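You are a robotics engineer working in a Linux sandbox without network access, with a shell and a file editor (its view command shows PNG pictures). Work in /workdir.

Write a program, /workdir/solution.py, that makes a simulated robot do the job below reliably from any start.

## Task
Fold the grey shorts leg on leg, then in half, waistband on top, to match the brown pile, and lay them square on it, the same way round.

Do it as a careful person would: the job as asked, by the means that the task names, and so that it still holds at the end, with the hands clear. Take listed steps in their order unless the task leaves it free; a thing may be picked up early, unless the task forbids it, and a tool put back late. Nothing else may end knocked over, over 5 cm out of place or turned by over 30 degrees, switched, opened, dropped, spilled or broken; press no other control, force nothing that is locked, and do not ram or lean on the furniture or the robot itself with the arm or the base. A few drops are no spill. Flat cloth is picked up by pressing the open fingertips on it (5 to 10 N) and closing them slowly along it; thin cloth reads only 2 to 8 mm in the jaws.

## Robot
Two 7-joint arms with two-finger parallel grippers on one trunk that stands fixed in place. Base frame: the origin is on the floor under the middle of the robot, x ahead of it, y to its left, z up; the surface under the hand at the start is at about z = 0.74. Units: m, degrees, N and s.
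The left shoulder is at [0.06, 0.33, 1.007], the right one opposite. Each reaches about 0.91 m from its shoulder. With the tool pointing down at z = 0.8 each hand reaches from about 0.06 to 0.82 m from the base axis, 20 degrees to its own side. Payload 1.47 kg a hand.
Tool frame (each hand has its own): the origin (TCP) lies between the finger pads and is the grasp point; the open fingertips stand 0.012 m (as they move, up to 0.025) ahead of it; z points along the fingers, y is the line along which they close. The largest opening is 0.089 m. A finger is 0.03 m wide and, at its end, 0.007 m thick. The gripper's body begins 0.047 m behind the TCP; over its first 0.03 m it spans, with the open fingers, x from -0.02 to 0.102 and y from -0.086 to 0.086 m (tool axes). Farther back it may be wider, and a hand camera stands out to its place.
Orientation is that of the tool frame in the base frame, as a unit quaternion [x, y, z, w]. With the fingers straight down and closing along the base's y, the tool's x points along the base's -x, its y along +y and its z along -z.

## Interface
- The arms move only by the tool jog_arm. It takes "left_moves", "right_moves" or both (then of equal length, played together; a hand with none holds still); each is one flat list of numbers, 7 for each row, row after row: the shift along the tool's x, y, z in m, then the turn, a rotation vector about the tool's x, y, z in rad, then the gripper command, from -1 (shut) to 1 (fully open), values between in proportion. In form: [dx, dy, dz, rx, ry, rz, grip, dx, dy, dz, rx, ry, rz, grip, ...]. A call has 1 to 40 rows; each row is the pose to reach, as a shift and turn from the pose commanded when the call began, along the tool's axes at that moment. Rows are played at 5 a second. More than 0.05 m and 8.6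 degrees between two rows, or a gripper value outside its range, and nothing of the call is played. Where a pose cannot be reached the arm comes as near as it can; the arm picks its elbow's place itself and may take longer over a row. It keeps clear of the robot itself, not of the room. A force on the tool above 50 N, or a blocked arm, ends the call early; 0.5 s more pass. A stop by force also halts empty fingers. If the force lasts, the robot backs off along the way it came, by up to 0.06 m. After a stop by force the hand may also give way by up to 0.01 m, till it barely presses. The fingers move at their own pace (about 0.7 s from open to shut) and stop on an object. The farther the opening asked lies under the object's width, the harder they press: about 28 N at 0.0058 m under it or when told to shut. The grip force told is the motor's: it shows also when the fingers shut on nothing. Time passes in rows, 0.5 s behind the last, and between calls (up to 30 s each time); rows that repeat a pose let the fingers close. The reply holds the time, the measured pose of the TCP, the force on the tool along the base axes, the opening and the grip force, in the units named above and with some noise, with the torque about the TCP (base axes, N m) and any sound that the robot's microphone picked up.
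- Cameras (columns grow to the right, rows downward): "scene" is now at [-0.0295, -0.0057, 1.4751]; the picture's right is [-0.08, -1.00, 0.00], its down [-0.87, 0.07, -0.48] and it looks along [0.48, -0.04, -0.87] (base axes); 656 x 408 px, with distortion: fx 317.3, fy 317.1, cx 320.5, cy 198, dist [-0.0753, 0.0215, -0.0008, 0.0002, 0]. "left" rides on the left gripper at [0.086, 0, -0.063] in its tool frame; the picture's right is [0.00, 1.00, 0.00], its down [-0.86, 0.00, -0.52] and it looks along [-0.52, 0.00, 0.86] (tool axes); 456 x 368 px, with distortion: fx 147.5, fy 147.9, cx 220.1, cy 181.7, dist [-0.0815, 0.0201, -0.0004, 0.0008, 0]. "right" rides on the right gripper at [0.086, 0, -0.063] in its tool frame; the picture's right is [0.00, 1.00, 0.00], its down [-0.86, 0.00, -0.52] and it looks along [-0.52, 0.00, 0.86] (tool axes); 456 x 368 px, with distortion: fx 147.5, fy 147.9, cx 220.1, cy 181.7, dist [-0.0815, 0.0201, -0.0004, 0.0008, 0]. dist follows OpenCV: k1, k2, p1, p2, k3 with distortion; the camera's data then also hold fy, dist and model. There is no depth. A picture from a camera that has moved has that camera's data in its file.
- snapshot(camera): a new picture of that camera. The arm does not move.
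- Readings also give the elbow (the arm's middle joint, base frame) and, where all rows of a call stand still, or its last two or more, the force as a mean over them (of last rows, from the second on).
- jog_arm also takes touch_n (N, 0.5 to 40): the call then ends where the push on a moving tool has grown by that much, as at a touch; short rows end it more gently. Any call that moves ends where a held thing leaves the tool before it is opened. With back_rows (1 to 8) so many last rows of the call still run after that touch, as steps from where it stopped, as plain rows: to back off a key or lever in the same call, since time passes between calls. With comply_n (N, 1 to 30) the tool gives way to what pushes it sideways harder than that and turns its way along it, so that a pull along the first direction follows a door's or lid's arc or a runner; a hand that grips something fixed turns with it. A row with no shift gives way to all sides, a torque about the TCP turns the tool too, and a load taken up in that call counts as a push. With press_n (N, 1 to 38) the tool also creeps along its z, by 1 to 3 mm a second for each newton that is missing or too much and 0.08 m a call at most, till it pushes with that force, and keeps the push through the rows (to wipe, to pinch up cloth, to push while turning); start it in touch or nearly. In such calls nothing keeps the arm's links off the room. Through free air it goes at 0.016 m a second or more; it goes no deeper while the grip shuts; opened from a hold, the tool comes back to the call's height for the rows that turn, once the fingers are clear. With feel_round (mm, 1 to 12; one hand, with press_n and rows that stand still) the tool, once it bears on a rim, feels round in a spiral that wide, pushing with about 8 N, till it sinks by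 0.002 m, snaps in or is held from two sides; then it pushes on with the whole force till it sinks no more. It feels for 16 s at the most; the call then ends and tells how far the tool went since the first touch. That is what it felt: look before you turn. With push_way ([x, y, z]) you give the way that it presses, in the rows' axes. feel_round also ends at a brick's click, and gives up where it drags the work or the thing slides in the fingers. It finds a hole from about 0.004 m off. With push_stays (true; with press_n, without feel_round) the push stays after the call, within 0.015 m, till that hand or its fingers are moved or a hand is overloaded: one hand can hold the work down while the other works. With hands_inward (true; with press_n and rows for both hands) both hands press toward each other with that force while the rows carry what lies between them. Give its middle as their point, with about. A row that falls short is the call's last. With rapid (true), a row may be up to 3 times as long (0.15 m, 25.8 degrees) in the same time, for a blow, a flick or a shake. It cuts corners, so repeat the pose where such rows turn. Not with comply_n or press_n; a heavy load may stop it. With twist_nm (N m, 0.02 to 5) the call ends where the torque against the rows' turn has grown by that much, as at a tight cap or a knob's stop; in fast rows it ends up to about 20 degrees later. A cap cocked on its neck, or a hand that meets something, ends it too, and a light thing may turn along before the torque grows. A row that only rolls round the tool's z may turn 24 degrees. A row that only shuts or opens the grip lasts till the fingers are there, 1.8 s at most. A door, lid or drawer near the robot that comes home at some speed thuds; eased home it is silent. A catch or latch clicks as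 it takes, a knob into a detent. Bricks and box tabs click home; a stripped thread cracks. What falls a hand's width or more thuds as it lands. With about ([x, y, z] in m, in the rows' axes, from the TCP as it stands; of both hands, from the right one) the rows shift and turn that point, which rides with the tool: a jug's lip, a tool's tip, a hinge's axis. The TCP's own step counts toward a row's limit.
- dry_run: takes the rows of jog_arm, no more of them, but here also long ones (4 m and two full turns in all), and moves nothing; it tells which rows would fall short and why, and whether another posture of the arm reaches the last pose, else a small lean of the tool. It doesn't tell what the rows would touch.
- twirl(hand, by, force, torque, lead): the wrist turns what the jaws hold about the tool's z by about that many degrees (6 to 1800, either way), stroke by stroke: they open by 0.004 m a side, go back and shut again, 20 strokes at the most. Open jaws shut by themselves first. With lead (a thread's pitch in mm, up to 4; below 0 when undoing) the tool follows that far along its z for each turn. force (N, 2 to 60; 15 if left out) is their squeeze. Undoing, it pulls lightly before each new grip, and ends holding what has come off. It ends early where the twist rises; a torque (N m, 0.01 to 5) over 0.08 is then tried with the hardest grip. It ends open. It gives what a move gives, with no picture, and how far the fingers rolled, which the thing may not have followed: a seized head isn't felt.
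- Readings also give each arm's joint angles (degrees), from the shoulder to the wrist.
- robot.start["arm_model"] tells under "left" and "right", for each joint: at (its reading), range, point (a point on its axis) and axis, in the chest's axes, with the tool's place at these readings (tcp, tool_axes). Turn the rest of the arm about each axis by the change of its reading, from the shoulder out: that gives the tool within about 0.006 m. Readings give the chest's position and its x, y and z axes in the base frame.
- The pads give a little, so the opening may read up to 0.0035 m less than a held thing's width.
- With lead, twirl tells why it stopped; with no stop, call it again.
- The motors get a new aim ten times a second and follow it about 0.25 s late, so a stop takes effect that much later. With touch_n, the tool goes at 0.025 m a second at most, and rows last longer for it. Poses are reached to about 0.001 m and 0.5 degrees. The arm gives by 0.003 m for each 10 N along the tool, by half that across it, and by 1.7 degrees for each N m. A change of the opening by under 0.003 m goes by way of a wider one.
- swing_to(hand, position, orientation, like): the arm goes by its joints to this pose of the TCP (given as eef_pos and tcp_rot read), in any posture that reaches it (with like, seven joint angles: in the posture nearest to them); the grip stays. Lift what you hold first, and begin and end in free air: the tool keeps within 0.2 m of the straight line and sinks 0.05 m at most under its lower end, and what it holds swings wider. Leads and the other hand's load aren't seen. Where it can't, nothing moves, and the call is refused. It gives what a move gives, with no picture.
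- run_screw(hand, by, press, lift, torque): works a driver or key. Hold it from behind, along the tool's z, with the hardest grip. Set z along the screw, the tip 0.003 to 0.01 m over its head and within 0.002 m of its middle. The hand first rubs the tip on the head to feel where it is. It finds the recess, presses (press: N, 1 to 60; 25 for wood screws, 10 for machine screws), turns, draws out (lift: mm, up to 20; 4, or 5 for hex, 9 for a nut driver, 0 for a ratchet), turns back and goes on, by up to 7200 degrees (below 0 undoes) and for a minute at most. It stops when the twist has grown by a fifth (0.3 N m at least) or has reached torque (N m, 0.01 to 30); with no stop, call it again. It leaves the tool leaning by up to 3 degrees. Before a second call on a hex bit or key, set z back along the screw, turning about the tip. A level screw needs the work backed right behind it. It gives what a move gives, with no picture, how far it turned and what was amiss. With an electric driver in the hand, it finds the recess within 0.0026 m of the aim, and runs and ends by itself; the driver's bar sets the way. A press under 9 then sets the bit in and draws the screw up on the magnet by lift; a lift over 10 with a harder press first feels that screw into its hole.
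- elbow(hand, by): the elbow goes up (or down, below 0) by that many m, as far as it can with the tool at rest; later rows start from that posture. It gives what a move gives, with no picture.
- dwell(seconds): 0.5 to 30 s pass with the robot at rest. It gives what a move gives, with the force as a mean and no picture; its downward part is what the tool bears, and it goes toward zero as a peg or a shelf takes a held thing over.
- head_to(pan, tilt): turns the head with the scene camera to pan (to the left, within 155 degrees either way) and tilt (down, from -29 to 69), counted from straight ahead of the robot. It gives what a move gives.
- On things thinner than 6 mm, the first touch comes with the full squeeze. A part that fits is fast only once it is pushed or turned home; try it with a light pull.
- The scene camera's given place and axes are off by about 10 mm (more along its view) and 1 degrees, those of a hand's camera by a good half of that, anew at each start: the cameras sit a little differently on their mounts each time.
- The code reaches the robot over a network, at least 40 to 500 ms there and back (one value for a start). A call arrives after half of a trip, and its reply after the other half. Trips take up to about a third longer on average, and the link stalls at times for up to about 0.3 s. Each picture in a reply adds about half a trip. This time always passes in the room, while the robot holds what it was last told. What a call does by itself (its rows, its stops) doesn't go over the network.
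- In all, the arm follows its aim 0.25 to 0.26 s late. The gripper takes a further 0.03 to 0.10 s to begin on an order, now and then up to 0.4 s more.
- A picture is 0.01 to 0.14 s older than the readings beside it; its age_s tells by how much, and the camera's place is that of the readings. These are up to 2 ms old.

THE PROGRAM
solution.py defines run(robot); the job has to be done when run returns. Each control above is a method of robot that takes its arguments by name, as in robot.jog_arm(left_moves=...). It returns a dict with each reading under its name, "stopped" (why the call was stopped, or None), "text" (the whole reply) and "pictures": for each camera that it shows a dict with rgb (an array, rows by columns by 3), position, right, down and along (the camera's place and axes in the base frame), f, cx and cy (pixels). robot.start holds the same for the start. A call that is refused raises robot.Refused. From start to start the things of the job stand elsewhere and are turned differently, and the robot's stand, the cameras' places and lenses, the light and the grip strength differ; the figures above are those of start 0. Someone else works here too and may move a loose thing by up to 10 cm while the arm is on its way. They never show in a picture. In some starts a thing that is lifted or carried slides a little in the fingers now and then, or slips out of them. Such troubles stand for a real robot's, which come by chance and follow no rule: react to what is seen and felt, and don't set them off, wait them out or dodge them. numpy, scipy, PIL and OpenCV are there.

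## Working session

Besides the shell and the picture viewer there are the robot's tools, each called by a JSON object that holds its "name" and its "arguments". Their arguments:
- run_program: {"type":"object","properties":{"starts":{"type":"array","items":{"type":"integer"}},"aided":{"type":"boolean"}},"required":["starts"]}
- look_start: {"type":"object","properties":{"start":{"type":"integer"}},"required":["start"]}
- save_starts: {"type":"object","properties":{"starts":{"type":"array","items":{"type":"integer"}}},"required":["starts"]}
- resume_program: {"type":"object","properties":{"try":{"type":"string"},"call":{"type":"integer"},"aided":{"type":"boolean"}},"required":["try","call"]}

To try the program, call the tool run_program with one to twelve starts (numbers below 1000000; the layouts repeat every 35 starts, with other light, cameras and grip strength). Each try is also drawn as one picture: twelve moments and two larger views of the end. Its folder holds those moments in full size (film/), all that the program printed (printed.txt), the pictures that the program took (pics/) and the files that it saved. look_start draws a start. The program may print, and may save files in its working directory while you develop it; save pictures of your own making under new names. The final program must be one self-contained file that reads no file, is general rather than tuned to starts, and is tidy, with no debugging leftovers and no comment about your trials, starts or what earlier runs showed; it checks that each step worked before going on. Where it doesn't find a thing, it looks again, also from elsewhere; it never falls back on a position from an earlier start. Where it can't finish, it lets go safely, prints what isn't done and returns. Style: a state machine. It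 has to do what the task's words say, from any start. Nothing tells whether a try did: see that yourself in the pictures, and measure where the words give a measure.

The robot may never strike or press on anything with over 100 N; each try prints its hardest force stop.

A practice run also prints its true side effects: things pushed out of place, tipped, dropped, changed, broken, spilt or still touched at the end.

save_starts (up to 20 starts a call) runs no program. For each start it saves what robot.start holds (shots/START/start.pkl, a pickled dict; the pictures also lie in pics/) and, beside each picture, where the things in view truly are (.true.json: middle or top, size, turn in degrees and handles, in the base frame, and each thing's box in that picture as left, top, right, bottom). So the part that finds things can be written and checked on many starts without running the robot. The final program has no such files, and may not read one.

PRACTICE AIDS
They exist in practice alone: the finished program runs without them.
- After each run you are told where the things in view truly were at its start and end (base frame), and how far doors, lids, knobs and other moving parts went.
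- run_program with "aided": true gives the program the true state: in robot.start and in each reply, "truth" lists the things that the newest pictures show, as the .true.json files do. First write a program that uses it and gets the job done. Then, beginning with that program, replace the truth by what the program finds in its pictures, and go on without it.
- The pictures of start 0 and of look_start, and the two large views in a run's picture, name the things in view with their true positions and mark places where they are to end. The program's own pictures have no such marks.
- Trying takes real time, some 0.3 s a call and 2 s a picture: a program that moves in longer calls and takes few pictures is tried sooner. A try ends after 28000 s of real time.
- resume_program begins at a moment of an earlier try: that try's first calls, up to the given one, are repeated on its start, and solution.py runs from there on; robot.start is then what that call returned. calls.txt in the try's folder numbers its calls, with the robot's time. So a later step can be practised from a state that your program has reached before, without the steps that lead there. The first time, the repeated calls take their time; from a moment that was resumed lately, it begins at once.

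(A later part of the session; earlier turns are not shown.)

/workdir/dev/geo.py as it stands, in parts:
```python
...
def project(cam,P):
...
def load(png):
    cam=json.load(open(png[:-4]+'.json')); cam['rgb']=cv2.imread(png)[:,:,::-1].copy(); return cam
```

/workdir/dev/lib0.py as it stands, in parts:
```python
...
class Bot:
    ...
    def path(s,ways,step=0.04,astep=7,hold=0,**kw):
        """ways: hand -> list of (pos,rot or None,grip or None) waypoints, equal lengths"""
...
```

View /workdir/out/o.png

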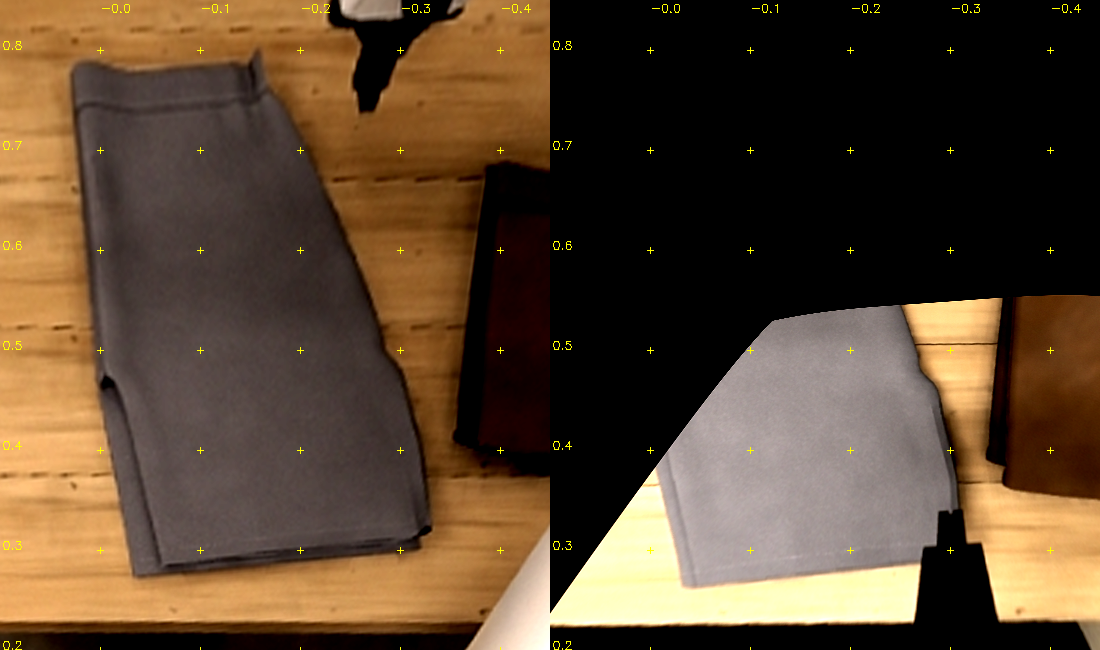

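```bash
cd /workdir; cat > dev/col.py <<'E'
import sys; sys.path.insert(0,'/workdir/dev')
from geo import *
import glob
np.set_printoptions(precision=2,suppress=True,linewidth=200)
rows={k:[] for k in('scene','right','left')}
for i in range(35):
    s=pickle.load(open(f'shots/{i}/start.pkl','rb'))
    th=[x for f in glob.glob(f'shots/{i}/pics/*.true.json') for x in json.load(open(f))['things']]
    g=[x for x in th if 'grey' in x['name']][0]; p=[x for x in th if 'brown' in x['name']]
    c=np.array(g['centre'])
    rng=np.random.default_rng(0)
    pts={'grey':c+np.c_[rng.uniform(-.2,.05,400),rng.uniform(.08,.22,400)*rng.choice([-1,1],400),np.zeros(400)],
         'wood':c+np.r_[np.c_[rng.uniform(-.22,.05,200),rng.uniform(.36,.5,200),np.zeros(200)],np.c_[rng.uniform(.2,.25,100),rng.uniform(-.3,-.25,100),np.zeros(100)],np.c_[rng.uniform(-.22,-.15,100),rng.uniform(-.0,.01,100)-0.015,np.zeros(100)]]}
    if p: pts['brown']=np.array(p[0]['centre'])+np.c_[rng.uniform(-.09,.06,400),rng.uniform(-.08,.1,400),np.zeros(400)]
    for k,cam in s['pictures'].items():
        o={}
        for n,P in pts.items():
            u,v=project(cam,P); ok=(u>0)&(v>0)&(u<cam['rgb'].shape[1]-1)&(v<cam['rgb'].shape[0]-1)
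            if ok.sum()<20: continue
            L=np.log(cv2.GaussianBlur(cam['rgb'].astype(np.float32),(0,0),1)[v[ok].astype(int),u[ok].astype(int)]+1)
            F=np.c_[L[:,1],L[:,0]-L[:,1],L[:,1]-L[:,2]]
            o[n]=(np.median(F,0),np.percentile(F,84,axis=0)/2-np.percentile(F,16,axis=0)/2)
        rows[k].append(o)
for k,R in rows.items():
    print(k)
    for n in('wood','grey','brown'):
        A=np.array([r[n][0] for r in R if n in r]); S=np.array([r[n][1] for r in R if n in r])
        if not len(A): continue
        D=np.array([r[n][0]-r['wood'][0] for r in R if n in r and 'wood' in r])
        print(' ',n,len(A),'min',A.min(0),'max',A.max(0),'spread',np.median(S,0),'rel min',D.min(0),'rel max',D.max(0))
E
python3 dev/col.py
```

```text
scene
  wood 35 min [4.65 0.05 0.21] max [5.1  0.26 0.35] spread [0.12 0.01 0.02] rel min [0. 0. 0.] rel max [0. 0. 0.]
  grey 35 min [ 4.38 -0.1  -0.06] max [4.75 0.13 0.08] spread [0.08 0.   0.  ] rel min [-0.39 -0.15 -0.29] rel max [-0.2  -0.13 -0.25]
  brown 21 min [3.83 0.12 0.25] max [4.26 0.37 0.39] spread [0.07 0.01 0.02] rel min [-1.05  0.07  0.01] rel max [-0.61  0.11  0.06]
right
  wood 35 min [4.97 0.09 0.19] max [5.27 0.24 0.34] spread [0.07 0.01 0.02] rel min [0. 0. 0.] rel max [0. 0. 0.]
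  grey 35 min [ 4.58 -0.05 -0.07] max [4.91 0.12 0.09] spread [0.08 0.   0.  ] rel min [-0.42 -0.14 -0.28] rel max [-0.3  -0.12 -0.24]
  brown 21 min [4.06 0.19 0.21] max [4.38 0.34 0.39] spread [0.07 0.01 0.02] rel min [-1.    0.08  0.01] rel max [-0.77  0.1   0.05]
left
  wood 35 min [4.88 0.09 0.16] max [5.37 0.23 0.34] spread [0.09 0.01 0.02] rel min [0. 0. 0.] rel max [0. 0. 0.]
  grey 35 min [ 4.5  -0.05 -0.09] max [5.05 0.11 0.08] spread [0.08 0.   0.  ] rel min [-0.39 -0.15 -0.28] rel max [-0.31 -0.1  -0.25]
  brown 10 min [3.99 0.2  0.24] max [4.55 0.31 0.37] spread [0.09 0.01 0.02] rel min [-0.91  0.08  0.  ] rel max [-0.58  0.11  0.05]
```

```bash
cd /workdir; cat > dev/p_head.py <<'E'
"""Fold the grey shorts leg on leg, then in half, and lay them on the brown pile."""
from dataclasses import dataclass

import cv2
import numpy as np
from scipy.optimize import least_squares
from scipy.spatial.transform import Rotation as Rot

HANDS = ("left", "right")
FULL_OPENING = 0.089
TIP = 0.025             # shut fingertips, ahead of the TCP
WRIST_BACK = 0.247      # wrist, behind the TCP along the tool
WRIST_ASIDE = 0.076     # wrist, off the tool's axis
WRIST_REACH = 0.641     # wrist, from the shoulder with the arm all but straight
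DOWN = Rot.from_quat([0, 1, 0, 0])


def unit(v):
    return np.asarray(v, float) / np.linalg.norm(v)


def heading(v):
    return float(np.degrees(np.arctan2(v[1], v[0])))


def wrap(degrees):
    return (degrees + 180) % 360 - 180


@dataclass
class Frame:
    """A frame on the table: u points to the waistband, v to the left of that."""
    origin: np.ndarray
    yaw: float

    @property
    def axes(self):
        c, s = np.cos(np.radians(self.yaw)), np.sin(np.radians(self.yaw))
        return np.array([[c, s], [-s, c]])

    def at(self, u, v, z):
        return np.append(self.origin + np.array([u, v]) @ self.axes, z)

    def local(self, points):
        return (np.asarray(points)[..., :2] - self.origin) @ self.axes.T

    def world(self, points):
        return self.origin + np.asarray(points) @ self.axes

E
cat > dev/p_vision.py <<'E'

# ---------------------------------------------------------------- seeing

CELL = 0.002
GRID_X = np.arange(0.10, 1.10, CELL)
GRID_Y = np.arange(-1.00, 0.76, CELL)
GRID = np.stack(np.meshgrid(GRID_X, GRID_Y, indexing="ij"), -1)


def project(picture, points):
    """Pixels of base-frame points, and whether they lie in the picture."""
    rays = (points - picture["position"]) @ np.array([picture[k] for k in ("right", "down", "along")]).T
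    depth = np.maximum(rays[..., 2], 1e-3)
    x, y = np.clip(rays[..., 0] / depth, -4, 4), np.clip(rays[..., 1] / depth, -4, 4)
    k1, k2, p1, p2, k3 = picture["dist"]
    r2 = x * x + y * y
    scale = 1 + r2 * (k1 + r2 * (k2 + r2 * k3))
    col = picture["cx"] + picture["f"] * (x * scale + 2 * p1 * x * y + p2 * (r2 + 2 * x * x))
    row = picture["cy"] + picture["fy"] * (y * scale + 2 * p2 * x * y + p1 * (r2 + 2 * y * y))
    height, width = picture["rgb"].shape[:2]
    return col, row, (rays[..., 2] > 0.01) & (col > 1) & (col < width - 2) & (row > 1) & (row < height - 2)


def robot_spheres(reading, model):
    """Both arms as rows of x, y, z, radius."""
    spheres = []
    chest, chest_axes = np.array(reading["chest position"]), np.array(reading["chest axes"])
    for hand in HANDS:
        turn, shift, joints = Rot.identity(), np.zeros(3), []
        arm = model[hand]
        for point, axis, zero, angle in zip(arm["point"], arm["axis"], arm["at"], reading[hand + "_joint angles"]):
            joints.append(chest + (turn.apply(point) + shift) @ chest_axes)
            step = Rot.from_rotvec(unit(axis) * np.radians(angle - zero))
            shift, turn = shift + turn.apply(point - step.apply(point)), turn * step
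        chain = [joints[0] - [0, 0, 0.27], joints[0], joints[2], joints[3], joints[4], joints[6]]
        for a, b, radius in zip(chain, chain[1:], (0.09, 0.10, 0.09, 0.09, 0.075)):
            spheres += [[*p, radius] for p in np.linspace(a, b, 6)]
        half = reading[hand + "_opening"] / 2
        parts = [(0, 0, -0.17, 0.055), (0.086, 0, -0.07, 0.03), (0.05, 0, -0.11, 0.025)]
        for side in (-1, 1):
            parts += [(0, side * 0.025, z, 0.052) for z in (-0.08, -0.11, -0.14)]
            parts += [(0, side * (half + 0.004), z, 0.019) for z in (0.013, -0.002)]
            parts += [(0, side * (half + out), z, 0.023) for out, z in ((0.01, -0.02), (0.02, -0.04), (0.03, -0.06))]
        parts = np.array(parts)
        places = Rot.from_quat(reading[hand + "_tcp_rot"]).apply(parts[:, :3]) + reading[hand + "_eef_pos"]
        spheres += np.c_[places, parts[:, 3]].tolist()
    return np.array(spheres)


def disc(radius):
    size = 2 * int(round(radius / CELL)) + 1
    return cv2.getStructuringElement(cv2.MORPH_ELLIPSE, (size, size))


def grown(mask, radius):
    return cv2.dilate(mask.astype(np.uint8), disc(radius)) > 0


def cleaned(mask, radius):
    return cv2.morphologyEx(mask.astype(np.uint8), cv2.MORPH_OPEN, disc(radius)) > 0


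def cells(points):
    """Grid rows and columns of table points."""
    index = np.round((np.asarray(points)[..., :2] - GRID[0, 0]) / CELL).astype(int)
    return np.clip(index[..., 0], 0, len(GRID_X) - 1), np.clip(index[..., 1], 0, len(GRID_Y) - 1)


def painted(outline):
    mask = np.zeros(GRID.shape[:2], np.uint8)
    return cv2.fillPoly(mask, [np.stack(cells(outline)[::-1], -1).astype(np.int32)], 1) > 0


def area(mask):
    return float(np.count_nonzero(mask)) * CELL ** 2


def outline_of(mask):
    """Outline of the mask's largest part as table points; None if it is empty."""
    contours, _ = cv2.findContours(mask.astype(np.uint8), cv2.RETR_EXTERNAL, cv2.CHAIN_APPROX_NONE)
    if not contours:
        return None
    contour = max(contours, key=cv2.contourArea)[:, 0]
    return GRID[contour[:, 1], contour[:, 0]]


class TopView:
    """A picture laid onto a level plane, sorted into wood, grey cloth and brown cloth."""

    def __init__(self, picture, spheres, z):
        self.picture, self.z = picture, z
        points = np.dstack([GRID, np.full(GRID.shape[:2], z)])
        col, row, inside = project(picture, points)
        self.seen = inside & ~self._hidden(points, picture["position"], spheres)
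        rgb = cv2.remap(picture["rgb"].astype(np.float32), col.astype(np.float32), row.astype(np.float32), cv2.INTER_LINEAR)
        red, green, blue = np.log(cv2.GaussianBlur(rgb, (0, 0), 0.8) + 1).transpose(2, 0, 1)
        self.light = green
        warm = self.seen & (green - blue > 0.13) & (red > green)
        if area(warm) < 0.004:
            self.wood = self.grey = self.brown = np.zeros_like(warm)
            return
        bright = warm & (green >= np.percentile(green[warm], 60))
        redness = red - green - np.median((red - green)[bright])
        yellowness = green - blue - np.median((green - blue)[bright])
        warmth = redness + yellowness
        self.wood = cleaned(warm & (np.abs(redness) < 0.045) & (np.abs(yellowness) < 0.08), 0.004)
        shade = green - self._spread(green, self.wood)
        self.grey = cleaned(self.seen & (warmth < -0.19) & (warmth > -0.62) & (shade > -1.5), 0.004)
        self.brown = cleaned(self.seen & (warmth > -0.08) & (shade - 3 * redness < -0.55), 0.008)

    @staticmethod
    def _hidden(points, eye, spheres):
        rays = points[::4, ::4] - eye
        lengths = np.linalg.norm(rays, axis=-1)
        hidden = np.zeros(lengths.shape, bool)
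        for sphere in spheres:
            centre, radius = sphere[:3] - eye, sphere[3]
            if centre @ centre > radius ** 2:
                along = rays @ centre / lengths
                hidden |= (along > 0) & (along < lengths + radius) & (centre @ centre - along ** 2 < radius ** 2)
        return cv2.resize(hidden.astype(np.uint8), points.shape[1::-1], interpolation=cv2.INTER_NEAREST) > 0

    @staticmethod
    def _spread(values, where):
        """The values in a region, smoothed and carried on over its gaps."""
        size = values.shape[::-1]
        small = (size[0] // 8, size[1] // 8)
        total = cv2.GaussianBlur(cv2.resize(values * where, small, interpolation=cv2.INTER_AREA), (0, 0), 5)
        weight = cv2.GaussianBlur(cv2.resize(where.astype(np.float32), small, interpolation=cv2.INTER_AREA), (0, 0), 5)
        mean = np.median(values[where]) if where.any() else values.mean()
        return cv2.resize((total + 1e-3 * mean) / (weight + 1e-3), size)

    def table(self):
        """Everything within the wood's outer edge."""
        wood = outline_of(cleaned(grown(self.wood | self.brown, 0.006), 0.012))
        if wood is None:
            return np.zeros_like(self.seen)
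        return ~grown(~painted(cv2.convexHull(wood.astype(np.float32))[:, 0]), 0.008)

    def whole(self, outline):
        """Whether the outline is in full view, and so is the thing's real edge."""
        return outline is not None and grown(~self.seen, 0.006)[cells(outline)].mean() < 0.01


def extreme(points, u, v):
    """The point that lies farthest in the direction (u, v)."""
    score = points @ unit([u, v])
    return points[score > score.max() - 0.0012].mean(0)


def deepest_notch(outline):
    """The outline's deepest dent: its bottom, its depth, and the two ends of its mouth."""
    hull = np.sort(cv2.convexHull(outline.astype(np.float32), returnPoints=False)[:, 0])
    best = (outline[0], 0.0, outline[0], outline[0])
    for a, b in zip(hull, np.roll(hull, -1)):
        span = np.roll(outline, -a, 0)[:(b - a) % len(outline)]
        chord = outline[b] - outline[a]
        if len(span) > 2 and chord.any():
            depth = np.abs((span - outline[a]) @ unit([-chord[1], chord[0]]))
            if depth.max() > best[1]:
                best = (span[depth > depth.max() - 0.002].mean(0), float(depth.max()), outline[a], outline[b])
    return best


@dataclass
class OpenShorts:
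    frame: Frame            # origin at the middle of the hem line
    outline: np.ndarray     # this and the corners are in the base frame
    hem: dict
    waist: dict
    crotch: np.ndarray

    @property
    def landmarks(self):
        return np.array([self.hem["left"], self.hem["right"], self.waist["left"], self.waist["right"], self.crotch])


def find_open_shorts(outline):
    """The corners of shorts that lie open with this outline; None if it is no such shape."""
    if outline is None or cv2.contourArea(outline.astype(np.float32)) < 0.1:
        return None
    crotch, depth, a, b = deepest_notch(outline)
    frame = Frame((a + b) / 2, heading(b - a) + 90)
    if frame.local(crotch)[0] < 0:
        frame.yaw += 180
    local = frame.local(outline)
    hem = {h: frame.world(extreme(local, -1, side)) for h, side in zip(HANDS, (1, -1))}
    waist = {h: frame.world(extreme(local, 1, 0.7 * side)) for h, side in zip(HANDS, (1, -1))}
    across = hem["left"] - hem["right"] + 0.5 * (waist["left"] - waist["right"])
    frame = Frame((hem["left"] + hem["right"]) / 2, wrap(heading(across) - 90))
    skew = frame.local(waist["left"]) - frame.local(waist["right"]) * [1, -1]
    if depth < 0.08 or np.linalg.norm(skew) > 0.05 or abs(frame.local(crotch)[1]) > 0.04:
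        return None
    return OpenShorts(frame, outline, hem, waist, crotch)


@dataclass
class Packet:
    """Shorts folded twice; the frame's origin is the middle of their bounding rectangle."""
    frame: Frame
    outline: np.ndarray
    length: float
    width: float


def fit_edge(local, axis, sign, span):
    """Line through one side of an outline, as slope and offset along the given axis."""
    other = local[:, 1 - axis]
    part = local[(other > span[0]) & (other < span[1]) & (sign * local[:, axis] > 0)]
    return np.polyfit(part[:, 1 - axis], part[:, axis], 1) if len(part) > 10 else None


def find_packet(outline):
    """Pose of folded shorts. The notch beside the waistband tells which way round they lie."""
    if outline is None or not 0.035 < cv2.contourArea(outline.astype(np.float32)) < 0.13:
        return None
    centre, _, angle = cv2.minAreaRect(outline.astype(np.float32))
    options = [Frame(np.array(centre), wrap(angle + 90 * k)) for k in range(4)]
    frame = min(options, key=lambda f: (f.local(outline) @ [1, -1]).max())
    for _ in range(3):
        local = frame.local(outline)
        (near, right), (far, left) = local.min(0), local.max(0)
        fold = fit_edge(local, 0, -1, (0.6 * right, 0.8 * left))
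        seam = fit_edge(local, 1, 1, (0.8 * near, 0.8 * far))
        if fold is None or seam is None:
            return None
        turn = np.degrees(np.arctan(seam[0]) - np.arctan(fold[0])) / 2
        frame = Frame(frame.world([(near + far) / 2, (left + right) / 2]), frame.yaw + turn)
    low, high = np.percentile(frame.local(outline), [2, 98], axis=0)
    return Packet(Frame(frame.world((low + high) / 2), frame.yaw), outline, *(high - low))

E
cat > dev/t_vis.py <<'E'
import pickle,json,glob,time
exec(open('/workdir/dev/p_head.py').read()+open('/workdir/dev/p_vision.py').read())
np.set_printoptions(precision=0,suppress=True,linewidth=200)
def draw(v):
    pts=np.dstack([GRID,np.full(GRID.shape[:2],v.z)]); c,r,_=project(v.picture,pts)
    im=cv2.remap(v.picture['rgb'],c.astype(np.float32),r.astype(np.float32),cv2.INTER_LINEAR)[:,:,::-1].copy()
    im[~v.seen]//=3
    t=v.table()
    for m,col in((v.grey&t,(0,255,0)),(v.brown&t,(0,0,255)),(t,(255,255,0))):
        cs,_=cv2.findContours(m.astype(np.uint8),cv2.RETR_LIST,cv2.CHAIN_APPROX_NONE); cv2.drawContours(im,cs,-1,col,1)
    return im[::-1,::-1].copy()
if __name__=='__main__':
  ims=[]
  for i in range(35):
    s=pickle.load(open(f'shots/{i}/start.pkl','rb'))
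    th=[x for f in glob.glob(f'shots/{i}/pics/*.true.json') for x in json.load(open(f))['things']]
    g=[x for x in th if 'grey' in x['name']][0]; p=[x for x in th if 'brown' in x['name'] and x['centre'][2]>0.76]
    sp=robot_spheres(s,s['arm_model']); line=f'{i:2d} '
    for k in('scene','right','left'):
        t0=time.time(); v=TopView(s['pictures'][k],sp,0.745); t=v.table()
        o=outline_of(v.grey&t); sh=find_open_shorts(o)
        if i in(5,10,30): ims.append(draw(v))
        if sh:
            T=np.array(g['own_corners'])[[0,1,3,2],:2]; E=(sh.landmarks[:4]-T)*1000
            vis=~grown(~v.seen,0.01)[cells(T)]
            line+=f'| {k} '+' '.join(f'{e[0]:3.0f},{e[1]:3.0f}' if w else '   -   ' for e,w in zip(E,vis))
        else: line+=f'| {k} '+' '*31
        if k=='scene':
            v=TopView(s['pictures'][k],sp,0.765); o=outline_of(v.brown&t); pk=find_packet(o)
            ps=f' pile {v.whole(o)} '+(f'{pk.length:.3f} {pk.width:.3f} '+(f'{(pk.frame.origin-p[0]["centre"][:2])*1000} {pk.frame.yaw-p[0]["yaw"]-90:.1f}' if p else f'yaw {pk.frame.yaw:.0f}') if pk else 'None')
    print(line,ps)
  print(time.time()-t0)
  cv2.imwrite('out/o.png',cv2.resize(np.vstack([np.hstack(ims[r*3:r*3+3]) for r in range(3)]),None,fx=.75,fy=.75,interpolation=cv2.INTER_AREA))
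E
python3 dev/t_vis.py
```

```text
 0 | scene -10,-11  -7, -6    -       -   | right                                | left                                  pile False 0.269 0.327 yaw 18
 1 | scene   0,  7   8,  1    -       -   | right                                | left                                  pile True 0.286 0.327 yaw 20
 2 | scene  10,  9   8, 17    -       -   | right                                | left                                  pile False 0.290 0.312 yaw -1
 3 | scene   0,  1   8, 10    -       -   | right                                | left                                  pile False 0.283 0.294 yaw 4
 4 | scene  17, -2  17, -8    -       -   | right                                | left                                  pile True 0.301 0.328 [11. -4.] -0.9
 5 | scene  -7, -8  -6,  2  -9, -9    -   | right                                | left                                  pile False 0.292 0.311 [-27.  18.] -5.7
 6 | scene   0, 10   8, 19 -44, 13    -   | right                                | left                                  pile False 0.283 0.305 yaw -1
 7 | scene   9,  0   4,  7    -       -   | right                                | left                                  pile False 0.333 0.310 yaw -118
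 8 | scene  16, 15   8, 27  29, 13    -   | right                                | left                                  pile False 0.285 0.303 [-11.  41.] -2.5
 9 | scene  -2,  7   6, 10   6, 12    -   | right                                | left                                  pile False 0.283 0.317 yaw 16
10 | scene   3, 18   2, 11  22, 14    -   | right                                | left                                  pile True 0.289 0.320 [-12.  19.] -1.4
11 | scene   4,  5  13, 12   8, 12   8, 22| right                                | left                                  pile False 0.284 0.321 [ 3. 26.] 0.3
12 | scene -13, 24  -9, 32    -       -   | right                                | left                                  pile True 0.277 0.306 [-24.  51.] -0.3
13 | scene  13, -4  21, -2    -     28,  6| right                                | left                                  pile False 0.292 0.318 [11.  9.] -1.7
14 | scene  -4,-15   1,  2    -       -   | right   9,  4   6,  9    -      7,  9| left                                  pile True 0.277 0.314 yaw 12
15 | scene -17,  0  -6,  1  -9,  6    -   | right                                | left                                  pile True 0.287 0.321 yaw 4
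16 | scene                                | right                                | left                                  pile False 0.332 0.305 [-20.  20.] -103.3
17 | scene  14,-17  20,-15  27,-15    -   | right                                | left                                  pile False 0.295 0.320 [14. -7.] -1.2
18 | scene   2, -5   4, 11    -     -3, 13| right                                | left                                  pile True 0.281 0.320 [-11.  26.] 0.2
19 | scene  -3,  2  -5,  0    -       -   | right                                | left                                  pile False 0.293 0.329 yaw -6
20 | scene -11, -2 -11, 10 -16, -2 -23, 13| right                                | left                                  pile True 0.278 0.313 yaw 7
21 | scene                                | right                                | left                                  pile True 0.290 0.321 [19. -3.] -0.8
22 | scene  10, 11  13, 20  26, 20  20, 24| right                                | left                                  pile False 0.287 0.325 yaw 9
23 | scene  11, -8   6,  1  16,-12   6, -4| right                                | left                                  pile False 0.288 0.319 [-8.  9.] -2.5
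24 | scene  -4,  0  -4,  5 -30,  5    -   | right                                | left                                  pile False 0.291 0.311 [-16.  16.] -3.6
25 | scene   7, -6  15, 10   4,  2    -   | right                                | left                                  pile True 0.279 0.306 [ 4. 29.] -0.6
26 | scene  -2,  9   1, 10   2,  8    -   | right                                | left                                  pile False 0.294 0.326 yaw -3
27 | scene                                | right                                | left                                  pile False 0.252 0.363 [-43.  56.] -27.8
28 | scene    -     19,  6    -       -   | right                                | left                                  pile False 0.288 0.317 [ 9. 16.] -0.0
29 | scene  -5,  2 -10,  6    -       -   | right                                | left                                  pile False 0.284 0.317 [-26.  19.] -2.1
30 | scene   4, 11   6, 25   8, 16    -   | right                                | left                                  pile True 0.274 0.308 [-11.  46.] -0.4
31 | scene   2, -9   2, -5   9,-11    -   | right   4, -1  -1,  6    -     -7,  5| left                                  pile True 0.297 0.321 yaw -7
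32 | scene   2,  1  -3, 18    -    -11, 15| right                                | left                                  pile False 0.286 0.310 [-33.  38.] -6.6
33 | scene  14, 19  11, 20    -       -   | right                                | left                                  pile True 0.281 0.315 [-3. 35.] 0.1
34 | scene  -9,-11 -16, -3    -    -30, -2| right                                | left   3,  5   0, 17   2,  0    -     pile True 0.276 0.319 [-36.  15.] -0.9
0.057108402252197266
```

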